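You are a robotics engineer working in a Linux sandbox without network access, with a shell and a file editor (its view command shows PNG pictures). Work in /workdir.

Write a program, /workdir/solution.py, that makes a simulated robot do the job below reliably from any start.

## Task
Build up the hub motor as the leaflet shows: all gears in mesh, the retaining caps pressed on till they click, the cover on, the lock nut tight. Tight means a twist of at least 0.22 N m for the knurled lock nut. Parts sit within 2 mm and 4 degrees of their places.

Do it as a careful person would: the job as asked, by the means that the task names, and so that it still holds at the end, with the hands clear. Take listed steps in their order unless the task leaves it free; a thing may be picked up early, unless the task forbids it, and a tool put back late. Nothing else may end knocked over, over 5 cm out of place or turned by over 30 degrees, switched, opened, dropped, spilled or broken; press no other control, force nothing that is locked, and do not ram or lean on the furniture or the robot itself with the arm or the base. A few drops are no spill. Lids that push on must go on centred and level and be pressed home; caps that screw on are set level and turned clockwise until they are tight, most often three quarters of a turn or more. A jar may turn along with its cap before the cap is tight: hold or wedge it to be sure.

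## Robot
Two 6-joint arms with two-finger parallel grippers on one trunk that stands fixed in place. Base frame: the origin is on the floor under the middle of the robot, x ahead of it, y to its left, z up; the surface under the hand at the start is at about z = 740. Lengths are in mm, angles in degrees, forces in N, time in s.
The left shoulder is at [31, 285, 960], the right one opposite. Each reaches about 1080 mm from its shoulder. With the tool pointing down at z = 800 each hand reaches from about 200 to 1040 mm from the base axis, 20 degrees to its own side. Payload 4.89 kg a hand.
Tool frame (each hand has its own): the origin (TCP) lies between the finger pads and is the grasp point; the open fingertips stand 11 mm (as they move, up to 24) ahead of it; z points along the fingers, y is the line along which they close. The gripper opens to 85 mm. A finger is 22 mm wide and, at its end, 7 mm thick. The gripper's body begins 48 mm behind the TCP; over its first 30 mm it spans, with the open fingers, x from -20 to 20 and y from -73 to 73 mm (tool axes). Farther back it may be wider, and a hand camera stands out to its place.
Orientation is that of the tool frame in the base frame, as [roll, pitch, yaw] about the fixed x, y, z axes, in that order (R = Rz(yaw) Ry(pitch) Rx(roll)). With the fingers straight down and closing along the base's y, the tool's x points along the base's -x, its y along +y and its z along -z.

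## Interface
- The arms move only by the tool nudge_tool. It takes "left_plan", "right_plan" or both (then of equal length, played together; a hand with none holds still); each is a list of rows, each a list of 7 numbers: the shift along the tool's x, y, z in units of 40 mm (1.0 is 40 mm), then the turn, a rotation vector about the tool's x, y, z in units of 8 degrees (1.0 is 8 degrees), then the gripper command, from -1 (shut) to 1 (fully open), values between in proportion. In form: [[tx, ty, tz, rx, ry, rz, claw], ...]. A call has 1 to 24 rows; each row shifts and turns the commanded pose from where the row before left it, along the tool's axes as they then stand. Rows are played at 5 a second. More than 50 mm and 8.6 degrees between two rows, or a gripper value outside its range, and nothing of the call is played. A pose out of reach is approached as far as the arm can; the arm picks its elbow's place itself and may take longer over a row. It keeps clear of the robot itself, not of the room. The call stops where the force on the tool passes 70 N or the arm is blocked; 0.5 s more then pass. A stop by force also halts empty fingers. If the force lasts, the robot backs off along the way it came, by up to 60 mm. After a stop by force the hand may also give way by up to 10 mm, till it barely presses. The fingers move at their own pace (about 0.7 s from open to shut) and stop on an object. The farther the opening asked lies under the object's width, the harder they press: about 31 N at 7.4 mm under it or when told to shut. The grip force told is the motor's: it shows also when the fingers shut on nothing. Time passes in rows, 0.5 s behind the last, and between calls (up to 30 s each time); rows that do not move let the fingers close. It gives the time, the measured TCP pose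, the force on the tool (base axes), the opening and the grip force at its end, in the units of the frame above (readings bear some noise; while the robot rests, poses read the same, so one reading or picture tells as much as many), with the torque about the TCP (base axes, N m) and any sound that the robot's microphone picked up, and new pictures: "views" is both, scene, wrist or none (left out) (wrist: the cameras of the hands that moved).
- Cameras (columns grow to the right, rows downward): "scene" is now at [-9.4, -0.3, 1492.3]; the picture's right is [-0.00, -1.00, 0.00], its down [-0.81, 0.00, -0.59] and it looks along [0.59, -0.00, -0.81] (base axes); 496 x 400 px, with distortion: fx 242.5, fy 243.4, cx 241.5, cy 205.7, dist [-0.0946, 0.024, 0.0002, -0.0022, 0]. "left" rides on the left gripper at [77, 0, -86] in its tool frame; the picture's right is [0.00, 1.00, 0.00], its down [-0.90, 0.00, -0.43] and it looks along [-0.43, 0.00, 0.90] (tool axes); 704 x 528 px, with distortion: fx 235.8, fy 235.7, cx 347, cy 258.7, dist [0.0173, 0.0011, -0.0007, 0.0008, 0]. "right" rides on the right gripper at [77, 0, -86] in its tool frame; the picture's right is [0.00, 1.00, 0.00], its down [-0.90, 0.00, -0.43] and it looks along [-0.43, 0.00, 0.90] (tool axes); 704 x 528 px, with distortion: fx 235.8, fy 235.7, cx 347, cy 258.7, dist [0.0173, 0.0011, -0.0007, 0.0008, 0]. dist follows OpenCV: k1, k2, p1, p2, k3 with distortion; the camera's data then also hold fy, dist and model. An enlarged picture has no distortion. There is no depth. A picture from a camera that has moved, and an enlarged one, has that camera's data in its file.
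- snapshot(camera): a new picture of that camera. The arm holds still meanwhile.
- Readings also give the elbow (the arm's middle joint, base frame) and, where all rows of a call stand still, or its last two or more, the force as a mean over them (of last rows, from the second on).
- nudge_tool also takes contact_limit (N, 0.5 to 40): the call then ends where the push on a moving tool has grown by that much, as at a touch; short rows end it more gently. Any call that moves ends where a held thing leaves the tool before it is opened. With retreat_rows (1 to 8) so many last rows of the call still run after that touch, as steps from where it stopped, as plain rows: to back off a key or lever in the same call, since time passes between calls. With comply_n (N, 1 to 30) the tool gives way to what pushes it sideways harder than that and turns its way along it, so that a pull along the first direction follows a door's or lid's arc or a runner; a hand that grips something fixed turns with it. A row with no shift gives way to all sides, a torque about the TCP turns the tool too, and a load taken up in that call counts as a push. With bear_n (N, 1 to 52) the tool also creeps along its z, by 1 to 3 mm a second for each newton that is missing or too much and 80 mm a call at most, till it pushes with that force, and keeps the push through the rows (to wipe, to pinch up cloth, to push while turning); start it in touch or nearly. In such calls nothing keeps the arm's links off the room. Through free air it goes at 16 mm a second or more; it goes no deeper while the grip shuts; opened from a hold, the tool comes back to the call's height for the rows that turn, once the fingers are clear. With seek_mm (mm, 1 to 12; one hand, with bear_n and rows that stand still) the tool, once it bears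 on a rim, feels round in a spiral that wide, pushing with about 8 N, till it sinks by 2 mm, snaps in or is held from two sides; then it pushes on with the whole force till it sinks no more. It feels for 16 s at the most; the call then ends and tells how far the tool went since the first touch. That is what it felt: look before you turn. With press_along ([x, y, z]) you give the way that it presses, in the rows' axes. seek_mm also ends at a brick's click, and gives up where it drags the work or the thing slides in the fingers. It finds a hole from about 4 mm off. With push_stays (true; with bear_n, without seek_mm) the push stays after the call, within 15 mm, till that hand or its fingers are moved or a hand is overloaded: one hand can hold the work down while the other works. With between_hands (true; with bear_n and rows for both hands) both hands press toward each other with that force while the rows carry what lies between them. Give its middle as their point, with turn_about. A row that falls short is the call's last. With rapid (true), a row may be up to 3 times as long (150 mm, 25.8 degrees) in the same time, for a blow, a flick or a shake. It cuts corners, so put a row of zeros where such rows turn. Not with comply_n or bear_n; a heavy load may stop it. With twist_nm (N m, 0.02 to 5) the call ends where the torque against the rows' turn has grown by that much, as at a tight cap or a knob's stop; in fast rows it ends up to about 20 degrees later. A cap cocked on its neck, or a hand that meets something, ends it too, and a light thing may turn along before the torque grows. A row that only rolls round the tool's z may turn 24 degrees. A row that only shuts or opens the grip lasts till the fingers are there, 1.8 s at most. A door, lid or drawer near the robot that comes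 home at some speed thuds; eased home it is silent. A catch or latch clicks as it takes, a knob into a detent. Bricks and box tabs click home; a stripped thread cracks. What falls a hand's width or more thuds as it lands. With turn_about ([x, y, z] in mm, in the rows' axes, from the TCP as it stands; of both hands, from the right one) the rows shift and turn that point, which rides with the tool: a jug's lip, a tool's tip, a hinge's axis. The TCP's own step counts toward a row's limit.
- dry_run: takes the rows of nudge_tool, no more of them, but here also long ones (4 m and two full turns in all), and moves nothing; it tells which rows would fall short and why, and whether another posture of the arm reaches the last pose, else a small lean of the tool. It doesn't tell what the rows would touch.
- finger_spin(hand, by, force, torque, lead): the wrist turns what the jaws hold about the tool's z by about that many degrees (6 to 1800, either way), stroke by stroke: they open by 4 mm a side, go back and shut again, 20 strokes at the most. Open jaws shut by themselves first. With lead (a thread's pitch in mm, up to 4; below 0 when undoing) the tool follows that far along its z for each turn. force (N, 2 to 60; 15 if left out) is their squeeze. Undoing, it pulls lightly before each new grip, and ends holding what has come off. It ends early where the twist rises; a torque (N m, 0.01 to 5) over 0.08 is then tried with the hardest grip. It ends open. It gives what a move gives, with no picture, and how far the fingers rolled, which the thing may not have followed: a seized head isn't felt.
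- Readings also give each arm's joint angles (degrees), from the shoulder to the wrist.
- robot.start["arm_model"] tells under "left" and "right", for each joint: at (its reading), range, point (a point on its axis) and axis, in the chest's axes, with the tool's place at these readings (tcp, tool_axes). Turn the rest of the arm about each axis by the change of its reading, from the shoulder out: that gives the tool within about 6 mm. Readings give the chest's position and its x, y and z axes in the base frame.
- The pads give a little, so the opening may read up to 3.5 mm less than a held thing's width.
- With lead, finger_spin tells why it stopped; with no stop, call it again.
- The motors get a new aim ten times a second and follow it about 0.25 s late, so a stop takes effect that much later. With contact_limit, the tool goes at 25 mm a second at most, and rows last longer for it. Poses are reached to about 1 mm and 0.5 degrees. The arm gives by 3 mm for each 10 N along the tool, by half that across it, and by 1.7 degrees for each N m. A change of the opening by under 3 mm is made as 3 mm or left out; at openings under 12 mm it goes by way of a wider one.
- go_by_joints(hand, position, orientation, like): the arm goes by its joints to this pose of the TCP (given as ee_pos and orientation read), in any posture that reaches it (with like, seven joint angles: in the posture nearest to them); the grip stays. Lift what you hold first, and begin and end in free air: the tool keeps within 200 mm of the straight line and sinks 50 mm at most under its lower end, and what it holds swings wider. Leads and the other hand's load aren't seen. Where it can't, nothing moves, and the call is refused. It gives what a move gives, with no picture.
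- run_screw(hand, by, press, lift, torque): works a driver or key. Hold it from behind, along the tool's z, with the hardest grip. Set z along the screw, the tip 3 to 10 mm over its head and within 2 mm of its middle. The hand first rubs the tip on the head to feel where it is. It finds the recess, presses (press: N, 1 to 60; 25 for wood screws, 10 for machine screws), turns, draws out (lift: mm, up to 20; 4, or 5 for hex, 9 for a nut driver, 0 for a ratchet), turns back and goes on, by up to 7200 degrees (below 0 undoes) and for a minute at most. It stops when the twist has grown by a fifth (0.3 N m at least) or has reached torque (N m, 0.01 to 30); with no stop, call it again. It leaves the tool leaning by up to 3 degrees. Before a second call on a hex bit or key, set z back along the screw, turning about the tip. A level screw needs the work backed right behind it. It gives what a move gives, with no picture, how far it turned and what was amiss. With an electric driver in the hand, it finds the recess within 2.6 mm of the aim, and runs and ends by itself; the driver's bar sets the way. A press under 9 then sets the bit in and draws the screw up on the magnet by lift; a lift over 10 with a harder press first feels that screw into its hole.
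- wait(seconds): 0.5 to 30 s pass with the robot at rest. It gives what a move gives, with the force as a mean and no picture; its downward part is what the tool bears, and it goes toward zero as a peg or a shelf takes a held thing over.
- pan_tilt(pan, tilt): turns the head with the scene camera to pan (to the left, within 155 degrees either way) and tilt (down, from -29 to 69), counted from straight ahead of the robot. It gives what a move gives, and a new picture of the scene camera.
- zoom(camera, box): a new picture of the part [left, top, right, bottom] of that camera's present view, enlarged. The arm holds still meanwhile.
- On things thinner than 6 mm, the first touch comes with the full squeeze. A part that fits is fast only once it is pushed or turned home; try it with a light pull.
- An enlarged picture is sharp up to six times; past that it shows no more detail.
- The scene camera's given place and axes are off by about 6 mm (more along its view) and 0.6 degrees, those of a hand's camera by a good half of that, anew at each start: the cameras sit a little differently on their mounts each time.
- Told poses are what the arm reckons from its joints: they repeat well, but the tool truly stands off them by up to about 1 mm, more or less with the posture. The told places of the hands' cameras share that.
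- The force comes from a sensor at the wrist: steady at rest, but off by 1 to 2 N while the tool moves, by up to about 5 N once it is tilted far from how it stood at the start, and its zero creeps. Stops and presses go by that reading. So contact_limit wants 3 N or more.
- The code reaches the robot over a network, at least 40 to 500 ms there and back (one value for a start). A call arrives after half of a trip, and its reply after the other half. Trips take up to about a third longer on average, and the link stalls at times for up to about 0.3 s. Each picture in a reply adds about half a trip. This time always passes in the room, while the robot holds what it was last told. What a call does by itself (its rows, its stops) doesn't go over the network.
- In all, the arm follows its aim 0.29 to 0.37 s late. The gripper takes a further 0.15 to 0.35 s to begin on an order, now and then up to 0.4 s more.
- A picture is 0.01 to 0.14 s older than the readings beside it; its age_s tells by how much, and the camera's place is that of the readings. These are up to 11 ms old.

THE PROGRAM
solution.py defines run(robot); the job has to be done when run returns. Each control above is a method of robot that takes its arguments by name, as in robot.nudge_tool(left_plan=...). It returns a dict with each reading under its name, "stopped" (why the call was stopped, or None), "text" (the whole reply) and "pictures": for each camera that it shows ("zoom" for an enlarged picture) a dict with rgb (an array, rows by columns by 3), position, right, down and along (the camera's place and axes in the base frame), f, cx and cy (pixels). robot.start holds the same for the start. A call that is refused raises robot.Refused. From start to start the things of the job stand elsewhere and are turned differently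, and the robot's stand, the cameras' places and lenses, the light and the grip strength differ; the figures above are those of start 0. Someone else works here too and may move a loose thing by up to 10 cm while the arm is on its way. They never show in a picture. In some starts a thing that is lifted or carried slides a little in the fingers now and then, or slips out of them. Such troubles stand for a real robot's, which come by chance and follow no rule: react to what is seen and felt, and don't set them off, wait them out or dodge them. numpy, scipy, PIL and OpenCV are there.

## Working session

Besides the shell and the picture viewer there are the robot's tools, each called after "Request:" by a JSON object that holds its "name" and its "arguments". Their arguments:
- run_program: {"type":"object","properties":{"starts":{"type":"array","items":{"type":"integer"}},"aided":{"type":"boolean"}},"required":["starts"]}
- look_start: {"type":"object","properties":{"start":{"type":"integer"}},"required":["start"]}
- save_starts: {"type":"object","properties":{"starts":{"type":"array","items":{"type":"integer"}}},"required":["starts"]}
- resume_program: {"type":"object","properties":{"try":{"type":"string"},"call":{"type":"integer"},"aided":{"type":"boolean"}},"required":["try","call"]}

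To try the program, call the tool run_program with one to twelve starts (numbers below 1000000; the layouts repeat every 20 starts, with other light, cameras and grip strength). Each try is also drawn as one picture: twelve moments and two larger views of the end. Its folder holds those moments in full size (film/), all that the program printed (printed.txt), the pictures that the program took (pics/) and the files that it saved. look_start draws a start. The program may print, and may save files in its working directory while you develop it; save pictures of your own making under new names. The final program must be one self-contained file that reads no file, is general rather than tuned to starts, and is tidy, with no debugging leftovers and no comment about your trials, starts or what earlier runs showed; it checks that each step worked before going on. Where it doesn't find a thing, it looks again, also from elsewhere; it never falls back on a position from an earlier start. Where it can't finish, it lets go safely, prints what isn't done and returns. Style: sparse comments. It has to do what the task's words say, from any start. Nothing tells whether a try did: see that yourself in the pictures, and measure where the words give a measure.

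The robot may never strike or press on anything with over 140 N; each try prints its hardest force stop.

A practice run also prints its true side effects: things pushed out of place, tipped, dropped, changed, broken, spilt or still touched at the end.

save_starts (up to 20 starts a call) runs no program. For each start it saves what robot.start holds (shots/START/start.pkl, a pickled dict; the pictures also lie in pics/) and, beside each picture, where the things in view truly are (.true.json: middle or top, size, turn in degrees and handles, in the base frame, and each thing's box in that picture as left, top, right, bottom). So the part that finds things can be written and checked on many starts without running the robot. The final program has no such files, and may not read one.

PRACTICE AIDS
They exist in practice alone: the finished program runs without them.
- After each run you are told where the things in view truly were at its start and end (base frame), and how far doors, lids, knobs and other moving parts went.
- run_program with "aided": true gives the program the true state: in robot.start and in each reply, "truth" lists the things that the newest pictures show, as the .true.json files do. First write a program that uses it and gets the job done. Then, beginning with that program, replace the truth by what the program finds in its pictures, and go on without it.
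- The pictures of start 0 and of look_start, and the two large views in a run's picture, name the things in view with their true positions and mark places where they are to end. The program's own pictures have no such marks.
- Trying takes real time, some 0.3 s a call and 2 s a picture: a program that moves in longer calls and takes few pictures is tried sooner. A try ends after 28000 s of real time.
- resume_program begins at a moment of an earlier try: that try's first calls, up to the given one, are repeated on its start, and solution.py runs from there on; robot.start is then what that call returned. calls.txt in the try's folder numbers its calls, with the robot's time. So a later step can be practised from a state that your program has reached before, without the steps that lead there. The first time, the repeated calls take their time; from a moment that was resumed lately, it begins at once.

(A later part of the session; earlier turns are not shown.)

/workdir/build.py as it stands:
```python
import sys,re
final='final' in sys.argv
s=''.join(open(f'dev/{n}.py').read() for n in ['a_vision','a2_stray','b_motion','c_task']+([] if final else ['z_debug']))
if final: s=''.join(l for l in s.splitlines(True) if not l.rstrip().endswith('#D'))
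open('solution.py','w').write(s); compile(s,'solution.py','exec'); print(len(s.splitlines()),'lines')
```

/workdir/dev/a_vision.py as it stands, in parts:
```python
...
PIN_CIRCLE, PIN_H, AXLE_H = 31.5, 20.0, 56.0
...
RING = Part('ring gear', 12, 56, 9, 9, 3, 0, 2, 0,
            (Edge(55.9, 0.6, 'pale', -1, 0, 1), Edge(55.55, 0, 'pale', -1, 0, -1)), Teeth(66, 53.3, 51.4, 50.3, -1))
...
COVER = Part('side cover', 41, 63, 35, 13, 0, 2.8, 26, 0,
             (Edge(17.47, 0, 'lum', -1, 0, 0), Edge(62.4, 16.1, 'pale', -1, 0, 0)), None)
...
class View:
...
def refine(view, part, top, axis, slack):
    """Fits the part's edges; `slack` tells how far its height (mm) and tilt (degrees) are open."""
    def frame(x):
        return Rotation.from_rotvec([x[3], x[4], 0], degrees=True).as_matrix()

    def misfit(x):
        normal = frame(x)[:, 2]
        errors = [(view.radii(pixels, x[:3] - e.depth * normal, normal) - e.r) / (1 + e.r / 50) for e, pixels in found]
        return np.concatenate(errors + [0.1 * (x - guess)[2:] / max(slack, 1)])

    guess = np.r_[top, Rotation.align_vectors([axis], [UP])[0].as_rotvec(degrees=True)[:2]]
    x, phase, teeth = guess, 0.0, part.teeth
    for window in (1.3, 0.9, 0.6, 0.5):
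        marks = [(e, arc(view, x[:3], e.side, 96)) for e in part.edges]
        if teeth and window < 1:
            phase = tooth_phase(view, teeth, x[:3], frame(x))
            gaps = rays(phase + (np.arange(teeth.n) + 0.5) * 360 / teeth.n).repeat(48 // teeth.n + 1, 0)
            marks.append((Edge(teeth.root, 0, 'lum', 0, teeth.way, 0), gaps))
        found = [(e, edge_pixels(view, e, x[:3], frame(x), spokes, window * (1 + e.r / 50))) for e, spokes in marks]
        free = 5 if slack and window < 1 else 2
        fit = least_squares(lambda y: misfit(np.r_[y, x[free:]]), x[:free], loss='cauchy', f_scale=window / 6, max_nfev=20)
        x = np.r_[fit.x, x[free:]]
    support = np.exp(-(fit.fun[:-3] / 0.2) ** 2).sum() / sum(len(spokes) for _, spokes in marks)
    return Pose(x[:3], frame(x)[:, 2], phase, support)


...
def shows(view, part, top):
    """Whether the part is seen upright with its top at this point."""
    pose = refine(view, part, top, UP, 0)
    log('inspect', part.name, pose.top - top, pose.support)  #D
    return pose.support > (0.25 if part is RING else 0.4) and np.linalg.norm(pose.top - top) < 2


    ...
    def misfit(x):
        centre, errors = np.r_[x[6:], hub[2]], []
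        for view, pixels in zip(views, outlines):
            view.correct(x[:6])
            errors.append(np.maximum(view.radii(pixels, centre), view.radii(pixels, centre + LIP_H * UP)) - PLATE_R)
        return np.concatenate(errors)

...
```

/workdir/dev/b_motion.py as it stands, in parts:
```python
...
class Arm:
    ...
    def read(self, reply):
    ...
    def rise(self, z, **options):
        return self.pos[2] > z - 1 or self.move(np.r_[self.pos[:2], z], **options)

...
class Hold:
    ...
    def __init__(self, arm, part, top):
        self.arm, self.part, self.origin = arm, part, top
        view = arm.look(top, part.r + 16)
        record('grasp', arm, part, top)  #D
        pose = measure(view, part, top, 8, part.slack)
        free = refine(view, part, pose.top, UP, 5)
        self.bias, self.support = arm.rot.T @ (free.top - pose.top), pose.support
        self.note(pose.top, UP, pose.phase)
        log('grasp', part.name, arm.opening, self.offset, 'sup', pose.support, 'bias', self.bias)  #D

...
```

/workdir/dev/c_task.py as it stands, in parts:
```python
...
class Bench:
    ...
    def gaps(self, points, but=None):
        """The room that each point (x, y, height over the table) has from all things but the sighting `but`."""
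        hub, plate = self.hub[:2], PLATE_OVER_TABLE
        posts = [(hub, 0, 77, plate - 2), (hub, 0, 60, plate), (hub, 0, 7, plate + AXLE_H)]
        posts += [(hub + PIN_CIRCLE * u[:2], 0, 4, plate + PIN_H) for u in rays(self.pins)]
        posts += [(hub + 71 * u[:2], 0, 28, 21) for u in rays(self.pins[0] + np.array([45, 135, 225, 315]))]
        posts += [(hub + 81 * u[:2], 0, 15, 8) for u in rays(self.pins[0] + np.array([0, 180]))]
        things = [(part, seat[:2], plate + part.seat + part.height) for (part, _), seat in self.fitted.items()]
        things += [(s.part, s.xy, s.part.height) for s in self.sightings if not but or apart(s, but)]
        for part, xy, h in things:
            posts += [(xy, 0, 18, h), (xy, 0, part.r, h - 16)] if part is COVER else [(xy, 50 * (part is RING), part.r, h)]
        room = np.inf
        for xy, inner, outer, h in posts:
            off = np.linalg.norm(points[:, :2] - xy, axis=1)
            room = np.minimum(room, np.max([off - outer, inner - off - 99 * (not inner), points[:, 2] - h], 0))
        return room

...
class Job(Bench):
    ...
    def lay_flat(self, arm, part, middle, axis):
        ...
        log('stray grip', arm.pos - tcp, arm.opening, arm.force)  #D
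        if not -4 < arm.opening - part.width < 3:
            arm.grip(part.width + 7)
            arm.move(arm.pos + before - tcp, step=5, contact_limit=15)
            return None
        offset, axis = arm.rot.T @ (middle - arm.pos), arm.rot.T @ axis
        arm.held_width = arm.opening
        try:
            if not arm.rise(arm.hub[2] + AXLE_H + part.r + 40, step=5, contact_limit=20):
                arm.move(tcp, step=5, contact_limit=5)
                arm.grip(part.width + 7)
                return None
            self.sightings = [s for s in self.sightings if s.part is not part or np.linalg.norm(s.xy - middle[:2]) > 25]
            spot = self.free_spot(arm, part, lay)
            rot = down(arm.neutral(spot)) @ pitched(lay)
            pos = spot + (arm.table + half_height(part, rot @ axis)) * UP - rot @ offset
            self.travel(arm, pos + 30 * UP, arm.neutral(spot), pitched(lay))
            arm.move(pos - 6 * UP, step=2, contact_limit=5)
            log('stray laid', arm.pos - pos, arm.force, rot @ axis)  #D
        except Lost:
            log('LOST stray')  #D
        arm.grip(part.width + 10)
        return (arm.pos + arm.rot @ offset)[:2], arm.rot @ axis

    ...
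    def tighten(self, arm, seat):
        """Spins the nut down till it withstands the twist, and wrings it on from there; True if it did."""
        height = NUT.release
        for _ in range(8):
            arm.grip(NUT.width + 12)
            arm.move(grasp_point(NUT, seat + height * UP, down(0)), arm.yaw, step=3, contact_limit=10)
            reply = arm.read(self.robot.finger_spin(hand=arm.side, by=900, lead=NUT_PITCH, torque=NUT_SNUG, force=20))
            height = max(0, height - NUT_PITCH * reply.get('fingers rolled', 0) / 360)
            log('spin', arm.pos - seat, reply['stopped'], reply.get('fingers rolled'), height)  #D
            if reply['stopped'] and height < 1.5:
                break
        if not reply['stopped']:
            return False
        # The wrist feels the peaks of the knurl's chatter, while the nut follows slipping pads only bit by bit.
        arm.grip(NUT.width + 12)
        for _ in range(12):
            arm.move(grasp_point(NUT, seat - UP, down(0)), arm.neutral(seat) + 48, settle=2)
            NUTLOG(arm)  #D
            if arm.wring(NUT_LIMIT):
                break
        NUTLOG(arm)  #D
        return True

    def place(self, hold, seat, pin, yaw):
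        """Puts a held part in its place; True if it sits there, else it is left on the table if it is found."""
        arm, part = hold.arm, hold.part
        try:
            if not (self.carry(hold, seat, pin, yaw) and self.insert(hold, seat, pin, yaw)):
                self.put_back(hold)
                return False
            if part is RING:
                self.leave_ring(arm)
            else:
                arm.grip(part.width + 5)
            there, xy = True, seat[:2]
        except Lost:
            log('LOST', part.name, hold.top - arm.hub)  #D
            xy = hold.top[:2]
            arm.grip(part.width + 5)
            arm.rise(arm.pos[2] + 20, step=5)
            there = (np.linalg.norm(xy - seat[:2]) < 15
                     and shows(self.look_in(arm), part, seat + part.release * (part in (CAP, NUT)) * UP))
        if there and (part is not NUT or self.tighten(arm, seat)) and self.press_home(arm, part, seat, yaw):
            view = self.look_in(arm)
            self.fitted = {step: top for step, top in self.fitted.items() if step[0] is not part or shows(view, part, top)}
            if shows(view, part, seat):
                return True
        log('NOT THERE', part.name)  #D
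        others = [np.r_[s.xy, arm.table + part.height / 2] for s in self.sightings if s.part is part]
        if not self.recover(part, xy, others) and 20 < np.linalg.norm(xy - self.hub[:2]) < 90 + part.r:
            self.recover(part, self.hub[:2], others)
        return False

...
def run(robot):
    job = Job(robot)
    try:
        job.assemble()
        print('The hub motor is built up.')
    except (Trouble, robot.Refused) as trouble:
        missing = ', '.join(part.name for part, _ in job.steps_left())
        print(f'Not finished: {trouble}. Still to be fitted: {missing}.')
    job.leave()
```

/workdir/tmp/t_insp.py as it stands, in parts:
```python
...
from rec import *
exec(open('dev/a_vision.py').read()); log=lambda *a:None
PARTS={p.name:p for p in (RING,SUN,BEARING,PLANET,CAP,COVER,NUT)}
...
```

```bash
cd /workdir; cp -r dev dev_ctx5; python3 - <<'E'
import re
def sub(path, a, b):
    s=open(path).read(); assert s.count(a)==1,(path,a,s.count(a)); open(path,'w').write(s.replace(a,b))
c='dev/c_task.py'
sub(c,"""        try:
            if not arm.rise(arm.hub[2] + AXLE_H""","""        with suppress(Lost):
            if not arm.rise(arm.hub[2] + AXLE_H""")
sub(c,"""        except Lost:
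            log('LOST stray')  #D
""","")
sub(c,"""            posts += [(xy, 0, 18, h), (xy, 0, part.r, h - 16)] if part is COVER else [(xy, 50 * (part is RING), part.r, h)]
""","""            if part is COVER:
                posts += [(xy, 0, 18, h), (xy, 0, part.r, h - 16)]
            else:
                posts.append((xy, 50 * (part is RING), part.r, h))
""")
sub(c,"""            self.fitted = {step: top for step, top in self.fitted.items() if step[0] is not part or shows(view, part, top)}
""","""            self.fitted = {(other, k): top for (other, k), top in self.fitted.items()
                           if other is not part or shows(view, part, top)}
""")
sub(c,"""        # The wrist feels the peaks of the knurl's chatter, while the nut follows slipping pads only bit by bit.
""","")
sub(c,'''"""Spins the nut down till it withstands the twist, and wrings it on from there; True if it did."""''',
      '''"""Spins the nut down till it withstands the twist, then wrings it on for a margin; True if it did."""''')
sub(c,"""    except (Trouble, robot.Refused) as trouble:""","""    except Exception as trouble:""")
sub('dev/a_vision.py',"""        fit = least_squares(lambda y: misfit(np.r_[y, x[free:]]), x[:free], loss='cauchy', f_scale=window / 6, max_nfev=20)
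""","""        fit = least_squares(lambda y: misfit(np.r_[y, x[free:]]), x[:free],
                            loss='cauchy', f_scale=window / 6, max_nfev=20)
""")
sub('dev/b_motion.py',"self.arm, self.part, self.origin = arm, part, top","self.arm, self.part, self.origin, self.trail = arm, part, top, []")
E
python3 build.py final; awk 'length>120{print FILENAME": "FNR": "length}' solution.py
cat > tmp/lint.py <<'E'
import ast,collections,re,builtins
src=open('solution.py').read(); t=ast.parse(src)
loads=collections.Counter(); stores=collections.Counter()
for n in ast.walk(t):
    if isinstance(n,ast.Name): (loads if isinstance(n.ctx,ast.Load) else stores)[n.id]+=1
    elif isinstance(n,ast.Attribute): (loads if isinstance(n.ctx,ast.Load) else stores)['.'+n.attr]+=1
    elif isinstance(n,(ast.FunctionDef,ast.ClassDef)): stores[n.name]+=1
    elif isinstance(n,ast.arg): stores[n.arg]+=1
    elif isinstance(n,ast.alias): stores[n.asname or n.name]+=1
    elif isinstance(n,ast.ExceptHandler) and n.name: stores[n.name]+=1
print('never read',[k for k in stores if not loads[k] and not loads['.'+k]])
print('undefined',[k for k in loads if k[0]!='.' and not stores[k] and not hasattr(builtins,k)])
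for f in ast.walk(t):
    if isinstance(f,ast.FunctionDef):
        L={n.id for n in ast.walk(f) if isinstance(n,ast.Name) and isinstance(n.ctx,ast.Load)}
        S={n.id for n in ast.walk(f) if isinstance(n,ast.Name) and isinstance(n.ctx,ast.Store)}|{a.arg for a in f.args.args}
        u=S-L-{'_','self'}
        if u: print(f.name,u)
selfattrs={n.attr for n in ast.walk(t) if isinstance(n,ast.Attribute) and isinstance(n.ctx,ast.Load) and isinstance(n.value,ast.Name) and n.value.id in('self','arm','hold','job')}
print('attrs w/o store',[a for a in selfattrs if not stores['.'+a] and not stores[a]])
E
python3 tmp/lint.py; grep -o 'grasp_force: [0-9.]*' -h runs/027_start113/texts.txt | sort -k2 -n | tail -1; for d in runs/02[07]_*; do echo $d $(grep -o '_grasp_force: [0-9.]*' -h $d/texts.txt | sort -k2 -n | tail -30 | head -1); done
```

```text
1180 lines
never read ['run', '_']
undefined []
attrs w/o store []
grasp_force: 36.7
runs/020_start100 _grasp_force: 26.1
runs/020_start101 _grasp_force: 43.1
runs/020_start102 _grasp_force: 27.1
runs/020_start103 _grasp_force: 33.1
runs/020_start104 _grasp_force: 38.0
runs/020_start105 _grasp_force: 41.0
runs/020_start106 _grasp_force: 26.1
runs/020_start107 _grasp_force: 43.1
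runs/020_start108 _grasp_force: 25.2
runs/020_start109 _grasp_force: 30.0
runs/020_start110 _grasp_force: 42.0
runs/020_start111 _grasp_force: 31.1
runs/027_start112 _grasp_force: 23.1
runs/027_start113 _grasp_force: 36.0
runs/027_start114 _grasp_force: 41.0
runs/027_start115 _grasp_force: 27.1
runs/027_start116 _grasp_force: 22.2
runs/027_start117 _grasp_force: 45.0
runs/027_start118 _grasp_force: 39.1
runs/027_start119 _grasp_force: 20.1
runs/027_start41 _grasp_force: 23.1
runs/027_start57 _grasp_force: 23.1
```

Request:
{"name": "run_program", "arguments": {"starts": [120,121,122,123,124,125,126,127,128,129,130,131]}}

```text
start 120: the program ran to its end; ended at 1592 s after 653 calls; force stops 0; side effects: none; picture: runs/028_start120/film.png
truly, at the start (base frame, mm): ring gear middle [424.0, 107.0, 746.0], turned -1.0 degrees; sun gear middle [438.0, 304.0, 749.0], turned 56.0 degrees; ball bearing middle [674.0, 48.0, 746.0], turned 105.0 degrees; planet gear middle [661.0, -352.0, 747.0], turned -86.0 degrees; ball bearing middle [431.0, 14.0, 746.0], turned -29.0 degrees; planet gear middle [722.0, -102.0, 747.0], turned -79.0 degrees; ball bearing middle [417.0, -95.0, 746.0], turned 53.0 degrees; planet gear middle [696.0, -30.0, 747.0], turned 156.0 degrees; side cover middle [690.0, 166.0, 760.0], turned -89.0 degrees; retaining cap middle [499.0, -309.0, 744.0], turned 130.0 degrees; retaining cap middle [563.0, -135.0, 744.0], turned -41.0 degrees; retaining cap middle [698.0, -267.0, 744.0], turned -16.0 degrees; knurled lock nut middle [460.0, 384.0, 746.0], turned 40.0 degrees; leaflet middle [870.0, -40.0, 873.0], turned -90.0 degrees
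truly, at the end (base frame, mm): ring gear middle [556.0, 0.0, 808.0], turned 49.0 degrees; sun gear middle [556.0, 0.0, 811.0], turned 62.0 degrees; ball bearing middle [587.0, 0.0, 808.0], turned 102.0 degrees; planet gear middle [541.0, -27.0, 809.0], turned -84.0 degrees; ball bearing middle [540.0, 27.0, 808.0], turned -52.0 degrees; planet gear middle [541.0, 27.0, 809.0], turned -83.0 degrees; ball bearing middle [540.0, -27.0, 808.0], turned 51.0 degrees; planet gear middle [587.0, 0.0, 809.0], turned 172.0 degrees; side cover middle [557.0, 0.0, 825.0], turned -89.0 degrees; retaining cap middle [588.0, 0.0, 821.0], turned 12.0 degrees; retaining cap middle [540.0, -27.0, 821.0], turned -17.0 degrees; knurled lock nut middle [556.0, 0.0, 852.0], turned 17.0 degrees; battery cell middle [541.0, -720.0, 781.0], turned -90.0 degrees; battery cell middle [591.0, -720.0, 781.0], turned -90.0 degrees; battery cell middle [541.0, -770.0, 781.0], turned -90.0 degrees; battery cell middle [591.0, -770.0, 781.0], turned -90.0 degrees
The hub motor is built up.

start 121: the program ran to its end; ended at 1309 s after 655 calls; force stops 0; side effects: none; picture: runs/028_start121/film.png
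truly, at the start (base frame, mm): ring gear middle [479.0, 21.0, 746.0], turned -107.0 degrees; sun gear middle [600.0, 221.0, 749.0], turned 173.0 degrees; ball bearing middle [723.0, -218.0, 746.0], turned -124.0 degrees; planet gear middle [799.0, 5.0, 747.0], turned 97.0 degrees; ball bearing middle [717.0, -289.0, 746.0], turned 143.0 degrees; planet gear middle [786.0, -232.0, 747.0], turned 57.0 degrees; ball bearing middle [768.0, -385.0, 746.0], turned 19.0 degrees; planet gear middle [542.0, -203.0, 747.0], turned -110.0 degrees; side cover middle [767.0, 163.0, 760.0], turned -68.0 degrees; retaining cap middle [481.0, -274.0, 744.0], turned 79.0 degrees; retaining cap middle [497.0, -383.0, 744.0], turned -157.0 degrees; retaining cap middle [782.0, -66.0, 744.0], turned -27.0 degrees; knurled lock nut middle [666.0, 307.0, 746.0], turned -170.0 degrees
truly, at the end (base frame, mm): ring gear middle [656.0, -49.0, 808.0], turned -110.0 degrees; sun gear middle [656.0, -50.0, 811.0], turned -180.0 degrees; ball bearing middle [640.0, -77.0, 808.0], turned -94.0 degrees; planet gear middle [688.0, -50.0, 809.0], turned 97.0 degrees; ball bearing middle [640.0, -23.0, 808.0], turned 145.0 degrees; planet gear middle [640.0, -77.0, 809.0], turned 51.0 degrees; ball bearing middle [687.0, -50.0, 808.0], turned 20.0 degrees; planet gear middle [640.0, -22.0, 809.0], turned -113.0 degrees; side cover middle [656.0, -50.0, 825.0], turned -68.0 degrees; retaining cap middle [640.0, -22.0, 821.0], turned 81.0 degrees; retaining cap middle [640.0, -77.0, 821.0], turned -157.0 degrees; retaining cap middle [688.0, -50.0, 821.0], turned 3.0 degrees; knurled lock nut middle [656.0, -50.0, 852.0], turned 169.0 degrees
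The hub motor is built up.

start 122: the program ran to its end; ended at 1430 s after 649 calls; force stops 1, the hardest at 70 N; side effects: none; picture: runs/028_start122/film.png
truly, at the start (base frame, mm): ring gear middle [454.0, 121.0, 746.0], turned 80.0 degrees; sun gear middle [709.0, 40.0, 749.0], turned 143.0 degrees; ball bearing middle [502.0, -344.0, 746.0], turned 32.0 degrees; planet gear middle [373.0, -150.0, 747.0], turned -4.0 degrees; ball bearing middle [681.0, -38.0, 746.0], turned -68.0 degrees; planet gear middle [473.0, -277.0, 747.0], turned 89.0 degrees; ball bearing middle [496.0, -141.0, 746.0], turned -16.0 degrees; planet gear middle [590.0, -158.0, 747.0], turned 26.0 degrees; side cover middle [746.0, 299.0, 760.0], turned -143.0 degrees; retaining cap middle [653.0, -237.0, 744.0], turned 48.0 degrees; retaining cap middle [650.0, -136.0, 744.0], turned -108.0 degrees; retaining cap middle [697.0, -298.0, 744.0], turned -142.0 degrees; knurled lock nut middle [358.0, 244.0, 746.0], turned 20.0 degrees; leaflet middle [880.0, -58.0, 873.0], turned -89.0 degrees
truly, at the end (base frame, mm): ring gear middle [556.0, 0.0, 808.0], turned 115.0 degrees; sun gear middle [556.0, 0.0, 811.0], turned 139.0 degrees; planet gear middle [540.0, 28.0, 809.0], turned -7.0 degrees; ball bearing middle [587.0, 0.0, 808.0], turned -63.0 degrees; planet gear middle [541.0, -27.0, 809.0], turned 84.0 degrees; ball bearing middle [540.0, 28.0, 808.0], turned -13.0 degrees; planet gear middle [587.0, 0.0, 809.0], turned 23.0 degrees; side cover middle [557.0, 0.0, 825.0], turned -141.0 degrees; retaining cap middle [540.0, 27.0, 821.0], turned 46.0 degrees; retaining cap middle [587.0, 0.0, 821.0], turned -107.0 degrees; retaining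 cap middle [540.0, -27.0, 821.0], turned -138.0 degrees; knurled lock nut middle [556.0, 0.0, 852.0], turned 5.0 degrees; battery cell middle [541.0, -720.0, 781.0], turned -90.0 degrees; battery cell middle [591.0, -720.0, 781.0], turned -90.0 degrees; battery cell middle [541.0, -770.0, 781.0], turned -90.0 degrees; battery cell middle [591.0, -770.0, 781.0], turned -90.0 degrees
The hub motor is built up.

start 123: the program ran to its end; ended at 1413 s after 656 calls; force stops 0; side effects: none; picture: runs/028_start123/film.png
truly, at the start (base frame, mm): ring gear middle [549.0, 60.0, 746.0], turned -100.0 degrees; sun gear middle [654.0, 198.0, 749.0], turned -77.0 degrees; ball bearing middle [366.0, -86.0, 746.0], turned -148.0 degrees; planet gear middle [428.0, -31.0, 747.0], turned -67.0 degrees; ball bearing middle [515.0, -468.0, 746.0], turned -25.0 degrees; planet gear middle [680.0, -438.0, 747.0], turned -152.0 degrees; ball bearing middle [680.0, -131.0, 746.0], turned 91.0 degrees; planet gear middle [648.0, -231.0, 747.0], turned -71.0 degrees; side cover middle [375.0, 143.0, 760.0], turned -19.0 degrees; retaining cap middle [682.0, 22.0, 744.0], turned -150.0 degrees; retaining cap middle [393.0, -301.0, 744.0], turned 31.0 degrees; retaining cap middle [455.0, -223.0, 744.0], turned 20.0 degrees; knurled lock nut middle [676.0, 96.0, 746.0], turned 103.0 degrees; leaflet middle [878.0, -150.0, 873.0], turned -90.0 degrees
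truly, at the end (base frame, mm): ring gear middle [556.0, -100.0, 808.0], turned -120.0 degrees; sun gear middle [556.0, -100.0, 811.0], turned -79.0 degrees; ball bearing middle [540.0, -127.0, 808.0], turned -147.0 degrees; planet gear middle [540.0, -73.0, 809.0], turned -84.0 degrees; planet gear middle [541.0, -127.0, 809.0], turned -159.0 degrees; ball bearing middle [587.0, -100.0, 808.0], turned 81.0 degrees; planet gear middle [587.0, -100.0, 809.0], turned -68.0 degrees; side cover middle [557.0, -100.0, 825.0], turned -19.0 degrees; retaining cap middle [588.0, -100.0, 821.0], turned -149.0 degrees; retaining cap middle [540.0, -127.0, 821.0], turned 30.0 degrees; retaining cap middle [540.0, -73.0, 821.0], turned 33.0 degrees; knurled lock nut middle [556.0, -100.0, 852.0], turned 75.0 degrees
The hub motor is built up.

start 124: the program ran to its end; ended at 1415 s after 651 calls; force stops 0; side effects: none; picture: runs/028_start124/film.png
truly, at the start (base frame, mm): ring gear middle [428.0, 6.0, 746.0], turned 149.0 degrees; sun gear middle [360.0, 171.0, 749.0], turned 25.0 degrees; ball bearing middle [736.0, -160.0, 746.0], turned -44.0 degrees; planet gear middle [719.0, -4.0, 747.0], turned -66.0 degrees; ball bearing middle [638.0, -373.0, 746.0], turned -172.0 degrees; planet gear middle [681.0, -222.0, 747.0], turned 160.0 degrees; ball bearing middle [687.0, -133.0, 746.0], turned -93.0 degrees; planet gear middle [770.0, -305.0, 747.0], turned -8.0 degrees; side cover middle [717.0, 112.0, 760.0], turned -82.0 degrees; retaining cap middle [692.0, -304.0, 744.0], turned -69.0 degrees; retaining cap middle [491.0, -423.0, 744.0], turned -126.0 degrees; retaining cap middle [587.0, -241.0, 744.0], turned 103.0 degrees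; knurled lock nut middle [582.0, 289.0, 746.0], turned -122.0 degrees
truly, at the end (base frame, mm): ring gear middle [606.0, -50.0, 808.0], turned 148.0 degrees; ball bearing middle [637.0, -50.0, 808.0], turned -45.0 degrees; planet gear middle [638.0, -50.0, 809.0], turned -67.0 degrees; ball bearing middle [590.0, -77.0, 808.0], turned -170.0 degrees; planet gear middle [590.0, -23.0, 809.0], turned 159.0 degrees; ball bearing middle [590.0, -23.0, 808.0], turned -103.0 degrees; planet gear middle [590.0, -77.0, 809.0], turned -6.0 degrees; side cover middle [606.0, -50.0, 825.0], turned -82.0 degrees; retaining cap middle [638.0, -50.0, 821.0], turned -50.0 degrees; retaining cap middle [590.0, -23.0, 822.0], turned 107.0 degrees; knurled lock nut middle [606.0, -50.0, 852.0], turned -139.0 degrees; battery cell middle [591.0, -770.0, 781.0], turned -90.0 degrees
The hub motor is built up.

start 125: the program ran to its end; ended at 1608 s after 764 calls; force stops 0; side effects: none; picture: runs/028_start125/film.png
truly, at the start (base frame, mm): ring gear middle [517.0, 60.0, 746.0], turned 151.0 degrees; sun gear middle [617.0, 190.0, 749.0], turned 60.0 degrees; ball bearing middle [757.0, -190.0, 746.0], turned 103.0 degrees; planet gear middle [680.0, -302.0, 747.0], turned -66.0 degrees; ball bearing middle [587.0, -234.0, 746.0], turned -169.0 degrees; planet gear middle [800.0, -18.0, 747.0], turned 157.0 degrees; ball bearing middle [656.0, -157.0, 746.0], turned 37.0 degrees; planet gear middle [755.0, -387.0, 747.0], turned 26.0 degrees; side cover middle [761.0, 179.0, 760.0], turned -178.0 degrees; retaining cap middle [784.0, -333.0, 744.0], turned 0.0 degrees; retaining cap middle [498.0, -343.0, 744.0], turned 119.0 degrees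; retaining cap middle [555.0, -305.0, 744.0], turned -120.0 degrees; knurled lock nut middle [551.0, 217.0, 746.0], turned -129.0 degrees
truly, at the end (base frame, mm): 
The hub motor is built up.

start 126: the program ran to its end; ended at 1242 s after 624 calls; force stops 0; side effects: none; picture: runs/028_start126/film.png
truly, at the start (base frame, mm): ring gear middle [308.0, 177.0, 746.0], turned -64.0 degrees; sun gear middle [451.0, 301.0, 749.0], turned -12.0 degrees; ball bearing middle [506.0, -88.0, 746.0], turned -66.0 degrees; planet gear middle [385.0, -204.0, 747.0], turned 24.0 degrees; ball bearing middle [613.0, -266.0, 746.0], turned -67.0 degrees; planet gear middle [709.0, -156.0, 747.0], turned -126.0 degrees; ball bearing middle [619.0, -174.0, 746.0], turned -123.0 degrees; planet gear middle [594.0, -72.0, 747.0], turned -100.0 degrees; side cover middle [751.0, 408.0, 760.0], turned -178.0 degrees; retaining cap middle [701.0, -57.0, 744.0], turned 145.0 degrees; retaining cap middle [696.0, 10.0, 744.0], turned 131.0 degrees; retaining cap middle [685.0, 168.0, 744.0], turned -2.0 degrees; knurled lock nut middle [591.0, -12.0, 746.0], turned -162.0 degrees; leaflet middle [870.0, 60.0, 873.0], turned -90.0 degrees; battery cell middle [591.0, -620.0, 781.0], turned -90.0 degrees; battery cell middle [541.0, -620.0, 781.0], turned -90.0 degrees
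truly, at the end (base frame, mm): sun gear middle [556.0, 100.0, 811.0], turned -20.0 degrees; ball bearing middle [587.0, 100.0, 808.0], turned -64.0 degrees; planet gear middle [540.0, 73.0, 809.0], turned 22.0 degrees; ball bearing middle [540.0, 73.0, 808.0], turned -68.0 degrees; planet gear middle [540.0, 128.0, 809.0], turned -128.0 degrees; ball bearing middle [540.0, 128.0, 808.0], turned -122.0 degrees; planet gear middle [587.0, 100.0, 809.0], turned -66.0 degrees; side cover middle [556.0, 100.0, 825.0], turned -178.0 degrees; retaining cap middle [540.0, 73.0, 821.0], turned 143.0 degrees; retaining cap middle [540.0, 127.0, 821.0], turned 133.0 degrees; retaining cap middle [587.0, 100.0, 821.0], turned -2.0 degrees; knurled lock nut middle [556.0, 100.0, 852.0], turned 93.0 degrees; battery cell middle [541.0, -620.0, 781.0], turned -90.0 degrees; battery cell middle [591.0, -620.0, 781.0], turned -90.0 degrees; battery cell middle [541.0, -670.0, 781.0], turned -90.0 degrees; battery cell middle [591.0, -670.0, 781.0], turned -90.0 degrees
The hub motor is built up.

start 127: the program ran to its end; ended at 1617 s after 647 calls; force stops 0; side effects: none; picture: runs/028_start127/film.png
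truly, at the start (base frame, mm): ring gear middle [403.0, 177.0, 746.0], turned 9.0 degrees; sun gear middle [646.0, 109.0, 749.0], turned 153.0 degrees; ball bearing middle [452.0, 62.0, 746.0], turned -8.0 degrees; planet gear middle [647.0, -197.0, 747.0], turned -79.0 degrees; ball bearing middle [700.0, -292.0, 746.0], turned -122.0 degrees; planet gear middle [755.0, -229.0, 747.0], turned -101.0 degrees; ball bearing middle [721.0, -101.0, 746.0], turned 97.0 degrees; planet gear middle [451.0, -204.0, 747.0], turned 32.0 degrees; side cover middle [746.0, 231.0, 760.0], turned 74.0 degrees; retaining cap middle [446.0, -132.0, 744.0], turned 80.0 degrees; retaining cap middle [779.0, -334.0, 744.0], turned -123.0 degrees; retaining cap middle [503.0, -407.0, 744.0], turned -75.0 degrees; knurled lock nut middle [702.0, 60.0, 746.0], turned 10.0 degrees; leaflet middle [925.0, -104.0, 873.0], turned -91.0 degrees
truly, at the end (base frame, mm): ring gear middle [606.0, -50.0, 808.0], turned 11.0 degrees; sun gear middle [606.0, -50.0, 811.0], turned 160.0 degrees; ball bearing middle [590.0, -23.0, 808.0], turned -9.0 degrees; planet gear middle [638.0, -50.0, 809.0], turned -67.0 degrees; ball bearing middle [590.0, -77.0, 808.0], turned -122.0 degrees; planet gear middle [591.0, -77.0, 809.0], turned -96.0 degrees; ball bearing middle [637.0, -50.0, 808.0], turned 99.0 degrees; planet gear middle [590.0, -22.0, 809.0], turned 37.0 degrees; side cover middle [606.0, -50.0, 825.0], turned 74.0 degrees; retaining cap middle [590.0, -23.0, 821.0], turned 80.0 degrees; retaining cap middle [638.0, -50.0, 821.0], turned -124.0 degrees; retaining cap middle [590.0, -77.0, 821.0], turned -75.0 degrees; knurled lock nut middle [606.0, -50.0, 852.0], turned -17.0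 degrees; battery cell middle [591.0, -770.0, 781.0], turned -90.0 degrees
The hub motor is built up.

start 128: the program ran to its end; ended at 1292 s after 648 calls; force stops 0; side effects: none; picture: runs/028_start128/film.png
truly, at the start (base frame, mm): ring gear middle [440.0, 208.0, 746.0], turned 108.0 degrees; sun gear middle [496.0, 375.0, 749.0], turned 16.0 degrees; ball bearing middle [588.0, -247.0, 746.0], turned -122.0 degrees; planet gear middle [644.0, -158.0, 747.0], turned 99.0 degrees; ball bearing middle [790.0, -285.0, 746.0], turned 165.0 degrees; planet gear middle [717.0, -67.0, 747.0], turned -99.0 degrees; ball bearing middle [629.0, -98.0, 746.0], turned -34.0 degrees; planet gear middle [692.0, 82.0, 747.0], turned 82.0 degrees; side cover middle [667.0, 243.0, 760.0], turned -105.0 degrees; retaining cap middle [495.0, -110.0, 744.0], turned 58.0 degrees; retaining cap middle [540.0, -162.0, 744.0], turned -148.0 degrees; retaining cap middle [570.0, -101.0, 744.0], turned 72.0 degrees; knurled lock nut middle [650.0, 375.0, 746.0], turned 85.0 degrees; leaflet middle [881.0, 0.0, 873.0], turned -90.0 degrees
truly, at the end (base frame, mm): ring gear middle [556.0, 50.0, 808.0], turned 136.0 degrees; sun gear middle [556.0, 50.0, 811.0], turned 21.0 degrees; ball bearing middle [540.0, 23.0, 808.0], turned -125.0 degrees; planet gear middle [540.0, 23.0, 809.0], turned 97.0 degrees; ball bearing middle [588.0, 50.0, 808.0], turned 159.0 degrees; planet gear middle [540.0, 78.0, 809.0], turned -98.0 degrees; ball bearing middle [540.0, 78.0, 808.0], turned -50.0 degrees; planet gear middle [588.0, 50.0, 809.0], turned 82.0 degrees; side cover middle [556.0, 50.0, 825.0], turned -105.0 degrees; retaining cap middle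 [540.0, 77.0, 821.0], turned 58.0 degrees; retaining cap middle [540.0, 23.0, 821.0], turned -149.0 degrees; retaining cap middle [587.0, 50.0, 821.0], turned 73.0 degrees; knurled lock nut middle [556.0, 50.0, 852.0], turned 62.0 degrees; battery cell middle [541.0, -670.0, 781.0], turned -90.0 degrees; battery cell middle [591.0, -670.0, 781.0], turned -90.0 degrees; battery cell middle [541.0, -720.0, 781.0], turned -90.0 degrees
The hub motor is built up.

start 129: the program ran to its end; ended at 2198 s after 1094 calls; force stops 0; side effects: none; picture: runs/028_start129/film.png
truly, at the start (base frame, mm): ring gear middle [486.0, 271.0, 746.0], turned -142.0 degrees; sun gear middle [622.0, 228.0, 749.0], turned 35.0 degrees; ball bearing middle [376.0, -17.0, 746.0], turned 78.0 degrees; planet gear middle [684.0, -207.0, 747.0], turned -147.0 degrees; ball bearing middle [622.0, -208.0, 746.0], turned -139.0 degrees; planet gear middle [389.0, 79.0, 747.0], turned 135.0 degrees; ball bearing middle [442.0, 143.0, 746.0], turned 90.0 degrees; planet gear middle [705.0, 24.0, 747.0], turned 147.0 degrees; side cover middle [640.0, 454.0, 760.0], turned -26.0 degrees; retaining cap middle [716.0, 82.0, 744.0], turned -71.0 degrees; retaining cap middle [464.0, -304.0, 744.0], turned 98.0 degrees; retaining cap middle [710.0, -149.0, 744.0], turned -165.0 degrees; knurled lock nut middle [661.0, 287.0, 746.0], turned 179.0 degrees
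truly, at the end (base frame, mm): ring gear middle [556.0, 50.0, 808.0], turned -141.0 degrees; sun gear middle [556.0, 50.0, 811.0], turned 37.0 degrees; ball bearing middle [588.0, 50.0, 808.0], turned 80.0 degrees; planet gear middle [540.0, 23.0, 809.0], turned -140.0 degrees; ball bearing middle [540.0, 23.0, 808.0], turned -126.0 degrees; planet gear middle [559.0, 253.0, 747.0], turned -155.0 degrees; ball bearing middle [540.0, 77.0, 808.0], turned 98.0 degrees; planet gear middle [588.0, 50.0, 809.0], turned 115.0 degrees; side cover middle [640.0, 454.0, 760.0], turned -26.0 degrees; retaining cap middle [716.0, 82.0, 744.0], turned -71.0 degrees; retaining cap middle [464.0, -304.0, 744.0], turned 98.0 degrees; retaining cap middle [710.0, -149.0, 744.0], turned -165.0 degrees; knurled lock nut middle [661.0, 287.0, 746.0], turned 179.0 degrees; battery cell middle [541.0, -670.0, 781.0], turned -90.0 degrees; battery cell middle [591.0, -670.0, 781.0], turned -90.0 degrees; battery cell middle [541.0, -720.0, 781.0], turned -90.0 degrees
Not finished: the planet gear could not be put in. Still to be fitted: planet gear, planet gear, retaining cap, retaining cap, retaining cap, side cover, lock nut.

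start 130: the program ran to its end; ended at 1325 s after 655 calls; force stops 0; side effects: none; picture: runs/028_start130/film.png
truly, at the start (base frame, mm): ring gear middle [385.0, 73.0, 746.0], turned -7.0 degrees; sun gear middle [663.0, 131.0, 749.0], turned -120.0 degrees; ball bearing middle [386.0, -75.0, 746.0], turned -48.0 degrees; planet gear middle [409.0, -255.0, 747.0], turned 123.0 degrees; ball bearing middle [665.0, -243.0, 746.0], turned -107.0 degrees; planet gear middle [649.0, -172.0, 747.0], turned -47.0 degrees; ball bearing middle [479.0, -170.0, 746.0], turned -50.0 degrees; planet gear middle [694.0, 42.0, 747.0], turned -114.0 degrees; side cover middle [644.0, 258.0, 760.0], turned -14.0 degrees; retaining cap middle [338.0, -99.0, 744.0], turned -5.0 degrees; retaining cap middle [598.0, -233.0, 744.0], turned 160.0 degrees; retaining cap middle [704.0, -316.0, 744.0], turned -103.0 degrees; knurled lock nut middle [792.0, 345.0, 746.0], turned -44.0 degrees; leaflet middle [870.0, 10.0, 873.0], turned -90.0 degrees
truly, at the end (base frame, mm): ring gear middle [555.0, 50.0, 808.0], turned -4.0 degrees; sun gear middle [556.0, 50.0, 811.0], turned -124.0 degrees; ball bearing middle [587.0, 50.0, 808.0], turned -46.0 degrees; planet gear middle [540.0, 23.0, 809.0], turned 131.0 degrees; ball bearing middle [540.0, 23.0, 808.0], turned -109.0 degrees; planet gear middle [540.0, 77.0, 809.0], turned -49.0 degrees; ball bearing middle [540.0, 77.0, 808.0], turned -53.0 degrees; planet gear middle [587.0, 50.0, 809.0], turned -110.0 degrees; side cover middle [557.0, 50.0, 825.0], turned -14.0 degrees; retaining cap middle [540.0, 77.0, 821.0], turned -4.0 degrees; retaining cap middle [588.0, 50.0, 821.0], turned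 161.0 degrees; retaining cap middle [540.0, 23.0, 821.0], turned -105.0 degrees; knurled lock nut middle [556.0, 50.0, 852.0], turned -74.0 degrees; battery cell middle [541.0, -670.0, 781.0], turned -90.0 degrees; battery cell middle [591.0, -670.0, 781.0], turned -90.0 degrees; battery cell middle [541.0, -720.0, 781.0], turned -90.0 degrees
The hub motor is built up.

start 131: the program ran to its end; ended at 1541 s after 683 calls; force stops 0; side effects: none; picture: runs/028_start131/film.png
truly, at the start (base frame, mm): ring gear middle [578.0, 112.0, 746.0], turned 19.0 degrees; sun gear middle [701.0, 317.0, 749.0], turned 72.0 degrees; ball bearing middle [751.0, -337.0, 746.0], turned -21.0 degrees; planet gear middle [495.0, -204.0, 747.0], turned 55.0 degrees; ball bearing middle [752.0, -260.0, 746.0], turned -151.0 degrees; planet gear middle [611.0, -151.0, 747.0], turned 163.0 degrees; ball bearing middle [590.0, -214.0, 746.0], turned 20.0 degrees; planet gear middle [766.0, -32.0, 747.0], turned -44.0 degrees; side cover middle [764.0, 155.0, 760.0], turned -111.0 degrees; retaining cap middle [485.0, 6.0, 744.0], turned -43.0 degrees; retaining cap middle [751.0, -165.0, 744.0], turned -85.0 degrees; retaining cap middle [367.0, -277.0, 744.0], turned 155.0 degrees; knurled lock nut middle [534.0, 283.0, 746.0], turned -33.0 degrees; leaflet middle [925.0, -155.0, 873.0], turned -90.0 degrees
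truly, at the end (base frame, mm): ring gear middle [606.0, -50.0, 808.0], turned -5.0 degrees; sun gear middle [606.0, -50.0, 811.0], turned 80.0 degrees; ball bearing middle [590.0, -22.0, 808.0], turned -18.0 degrees; planet gear middle [591.0, -77.0, 809.0], turned 53.0 degrees; ball bearing middle [638.0, -50.0, 808.0], turned -152.0 degrees; ball bearing middle [590.0, -77.0, 808.0], turned 15.0 degrees; planet gear middle [638.0, -50.0, 809.0], turned -38.0 degrees; side cover middle [606.0, -50.0, 825.0], turned -115.0 degrees; retaining cap middle [590.0, -77.0, 821.0], turned -71.0 degrees; retaining cap middle [638.0, -50.0, 821.0], turned -85.0 degrees; knurled lock nut middle [606.0, -50.0, 852.0], turned -52.0 degrees; battery cell middle [591.0, -770.0, 781.0], turned -90.0 degrees
The hub motor is built up.
```

```bash
cd /workdir; cat tmp/show.py; cat tmp/calls.py; ls runs/028_start129 runs/028_start129/pics | head -30; ls runs/028_start129/pics | wc -l; grep zoom runs/028_start129/calls.txt | awk '{printf "%s ", $1}'
```

```text
import sys,re,glob,cv2,numpy as np
def zooms(run):
    n=[int(m) for m in re.findall(r'^#(\d+) zoom',open(run+'/texts.txt').read(),re.M)]
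    fs=sorted(glob.glob(run+'/pics/*_zoom.png'),key=lambda f:int(f.split('/')[-1].split('_')[0]))
    return dict(zip(n,fs))
if __name__=='__main__':
    cols=int(sys.argv[1]); sc=float(sys.argv[2]); ims=[]
    for a in sys.argv[3:]:
        if not a.replace('-','').isdigit(): run='runs/'+a; Z=zooms(run); continue
        ks=[k for k in Z if int(a.split('-')[0])<=k<=int(a.split('-')[-1])] or [max(k for k in Z if k<=int(a.split('-')[0]))]
        for k in ks:
            im=cv2.resize(cv2.imread(Z[k]),(int(704*sc),int(528*sc)),interpolation=cv2.INTER_AREA)
            cv2.putText(im,f'{run[5:]} #{k}',(4,14),0,0.45,(0,255,255),1); ims.append(im)
    while len(ims)%cols: ims.append(ims[0]*0)
    cv2.imwrite('tmp/a.png',np.vstack([np.hstack(ims[i:i+cols]) for i in range(0,len(ims),cols)]))
import sys,re
run,side,a,b=sys.argv[1],sys.argv[2],int(sys.argv[3]),int(sys.argv[4])
t=open(f'runs/{run}/texts.txt').read()
for m in re.finditer(r'^#(\d+) (\w+) (.*?)(?=^#\d+ |\Z)',t,re.M|re.S):
    if a<=int(m[1])<=b:
        g=lambda k:(re.search(rf'^{side}_{k}: (.*)$',m[3],re.M) or [0,''])[1]
        extra=[l for l in m[3].splitlines() if not re.match(r'(left|right|chest|head|time_s)',l)]
        print(m[1],m[2][:5],g('ee_pos'),g('orientation'),g('ft_force'),g('wrist_torque'),g('opening'),g('grasp_force'),' | '.join(extra)[:170])
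runs/028_start129:
calls.txt
film
film.png
pics
printed.txt
solution.py

runs/028_start129/pics:
000_left.json
000_left.png
000_right.json
000_right.png
000_scene.json
000_scene.png
005_zoom.json
005_zoom.png
007_zoom.json
007_zoom.png
010_zoom.json
010_zoom.png
012_zoom.json
012_zoom.png
015_zoom.json
015_zoom.png
019_zoom.json
019_zoom.png
022_zoom.json
022_zoom.png
031_zoom.json
328
4 6 8 10 12 15 17 24 26 30 32 34 36 38 41 43 50 52 55 57 61 65 70 74 105 108 112 116 121 125 141 145 149 153 162 166 182 186 190 194 199 203 218 222 226 230 236 240 256 261 265 270 274 279 283 300 305 308 312 316 322 326 347 352 356 360 364 370 374 393 398 402 404 407 409 412 414 416 418 421 423 425 427 429 431 447 449 451 453 458 462 467 471 478 482 493 505 516 539 542 546 550 557 561 572 584 595 619 622 626 630 637 641 652 663 674 697 700 704 708 715 719 730 742 753 778 781 785 789 796 800 811 822 834 857 860 864 868 875 879 891 903 914 937 940 944 948 955 959 970 981 993 1017 1020 1024 1028 1035 1039 1050 1062 1073 
```

View /workdir/runs/028_start129/film.png

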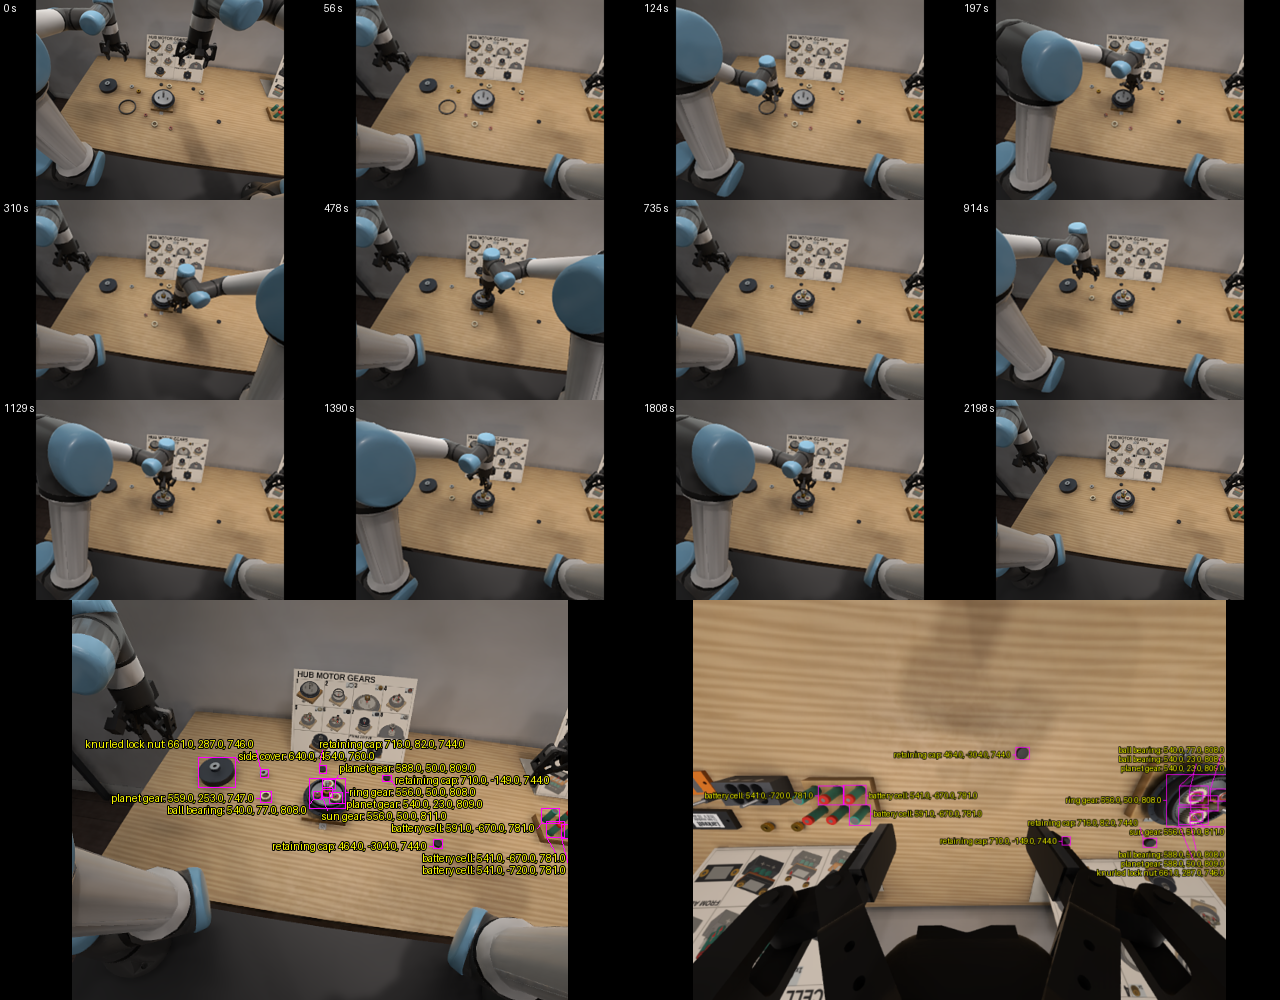

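```bash
cd /workdir; cat > tmp/show.py <<'E'
import sys,re,glob,cv2,numpy as np
def zooms(run):
    n=[int(l.split()[0]) for l in open(run+'/calls.txt') if 'zoom' in l]
    fs=sorted(glob.glob(run+'/pics/*_zoom.png'),key=lambda f:int(f.split('/')[-1].split('_')[0]))
    return dict(zip(n,fs))
if __name__=='__main__':
    cols=int(sys.argv[1]); sc=float(sys.argv[2]); ims=[]
    for a in sys.argv[3:]:
        if not a.replace('-','').isdigit(): run='runs/'+a; Z=zooms(run); continue
        ks=[k for k in Z if int(a.split('-')[0])<=k<=int(a.split('-')[-1])] or [max(k for k in Z if k<=int(a.split('-')[0]))]
        for k in ks:
            im=cv2.resize(cv2.imread(Z[k]),(int(704*sc),int(528*sc)),interpolation=cv2.INTER_AREA)
            cv2.putText(im,f'{run[5:]} #{k}',(4,14),0,0.45,(0,255,255),1); ims.append(im)
    while len(ims)%cols: ims.append(ims[0]*0)
    cv2.imwrite('tmp/a.png',np.vstack([np.hstack(ims[i:i+cols]) for i in range(0,len(ims),cols)]))
E
python3 tmp/show.py 5 0.42 028_start129 300-482
```

```text
(no output)
```

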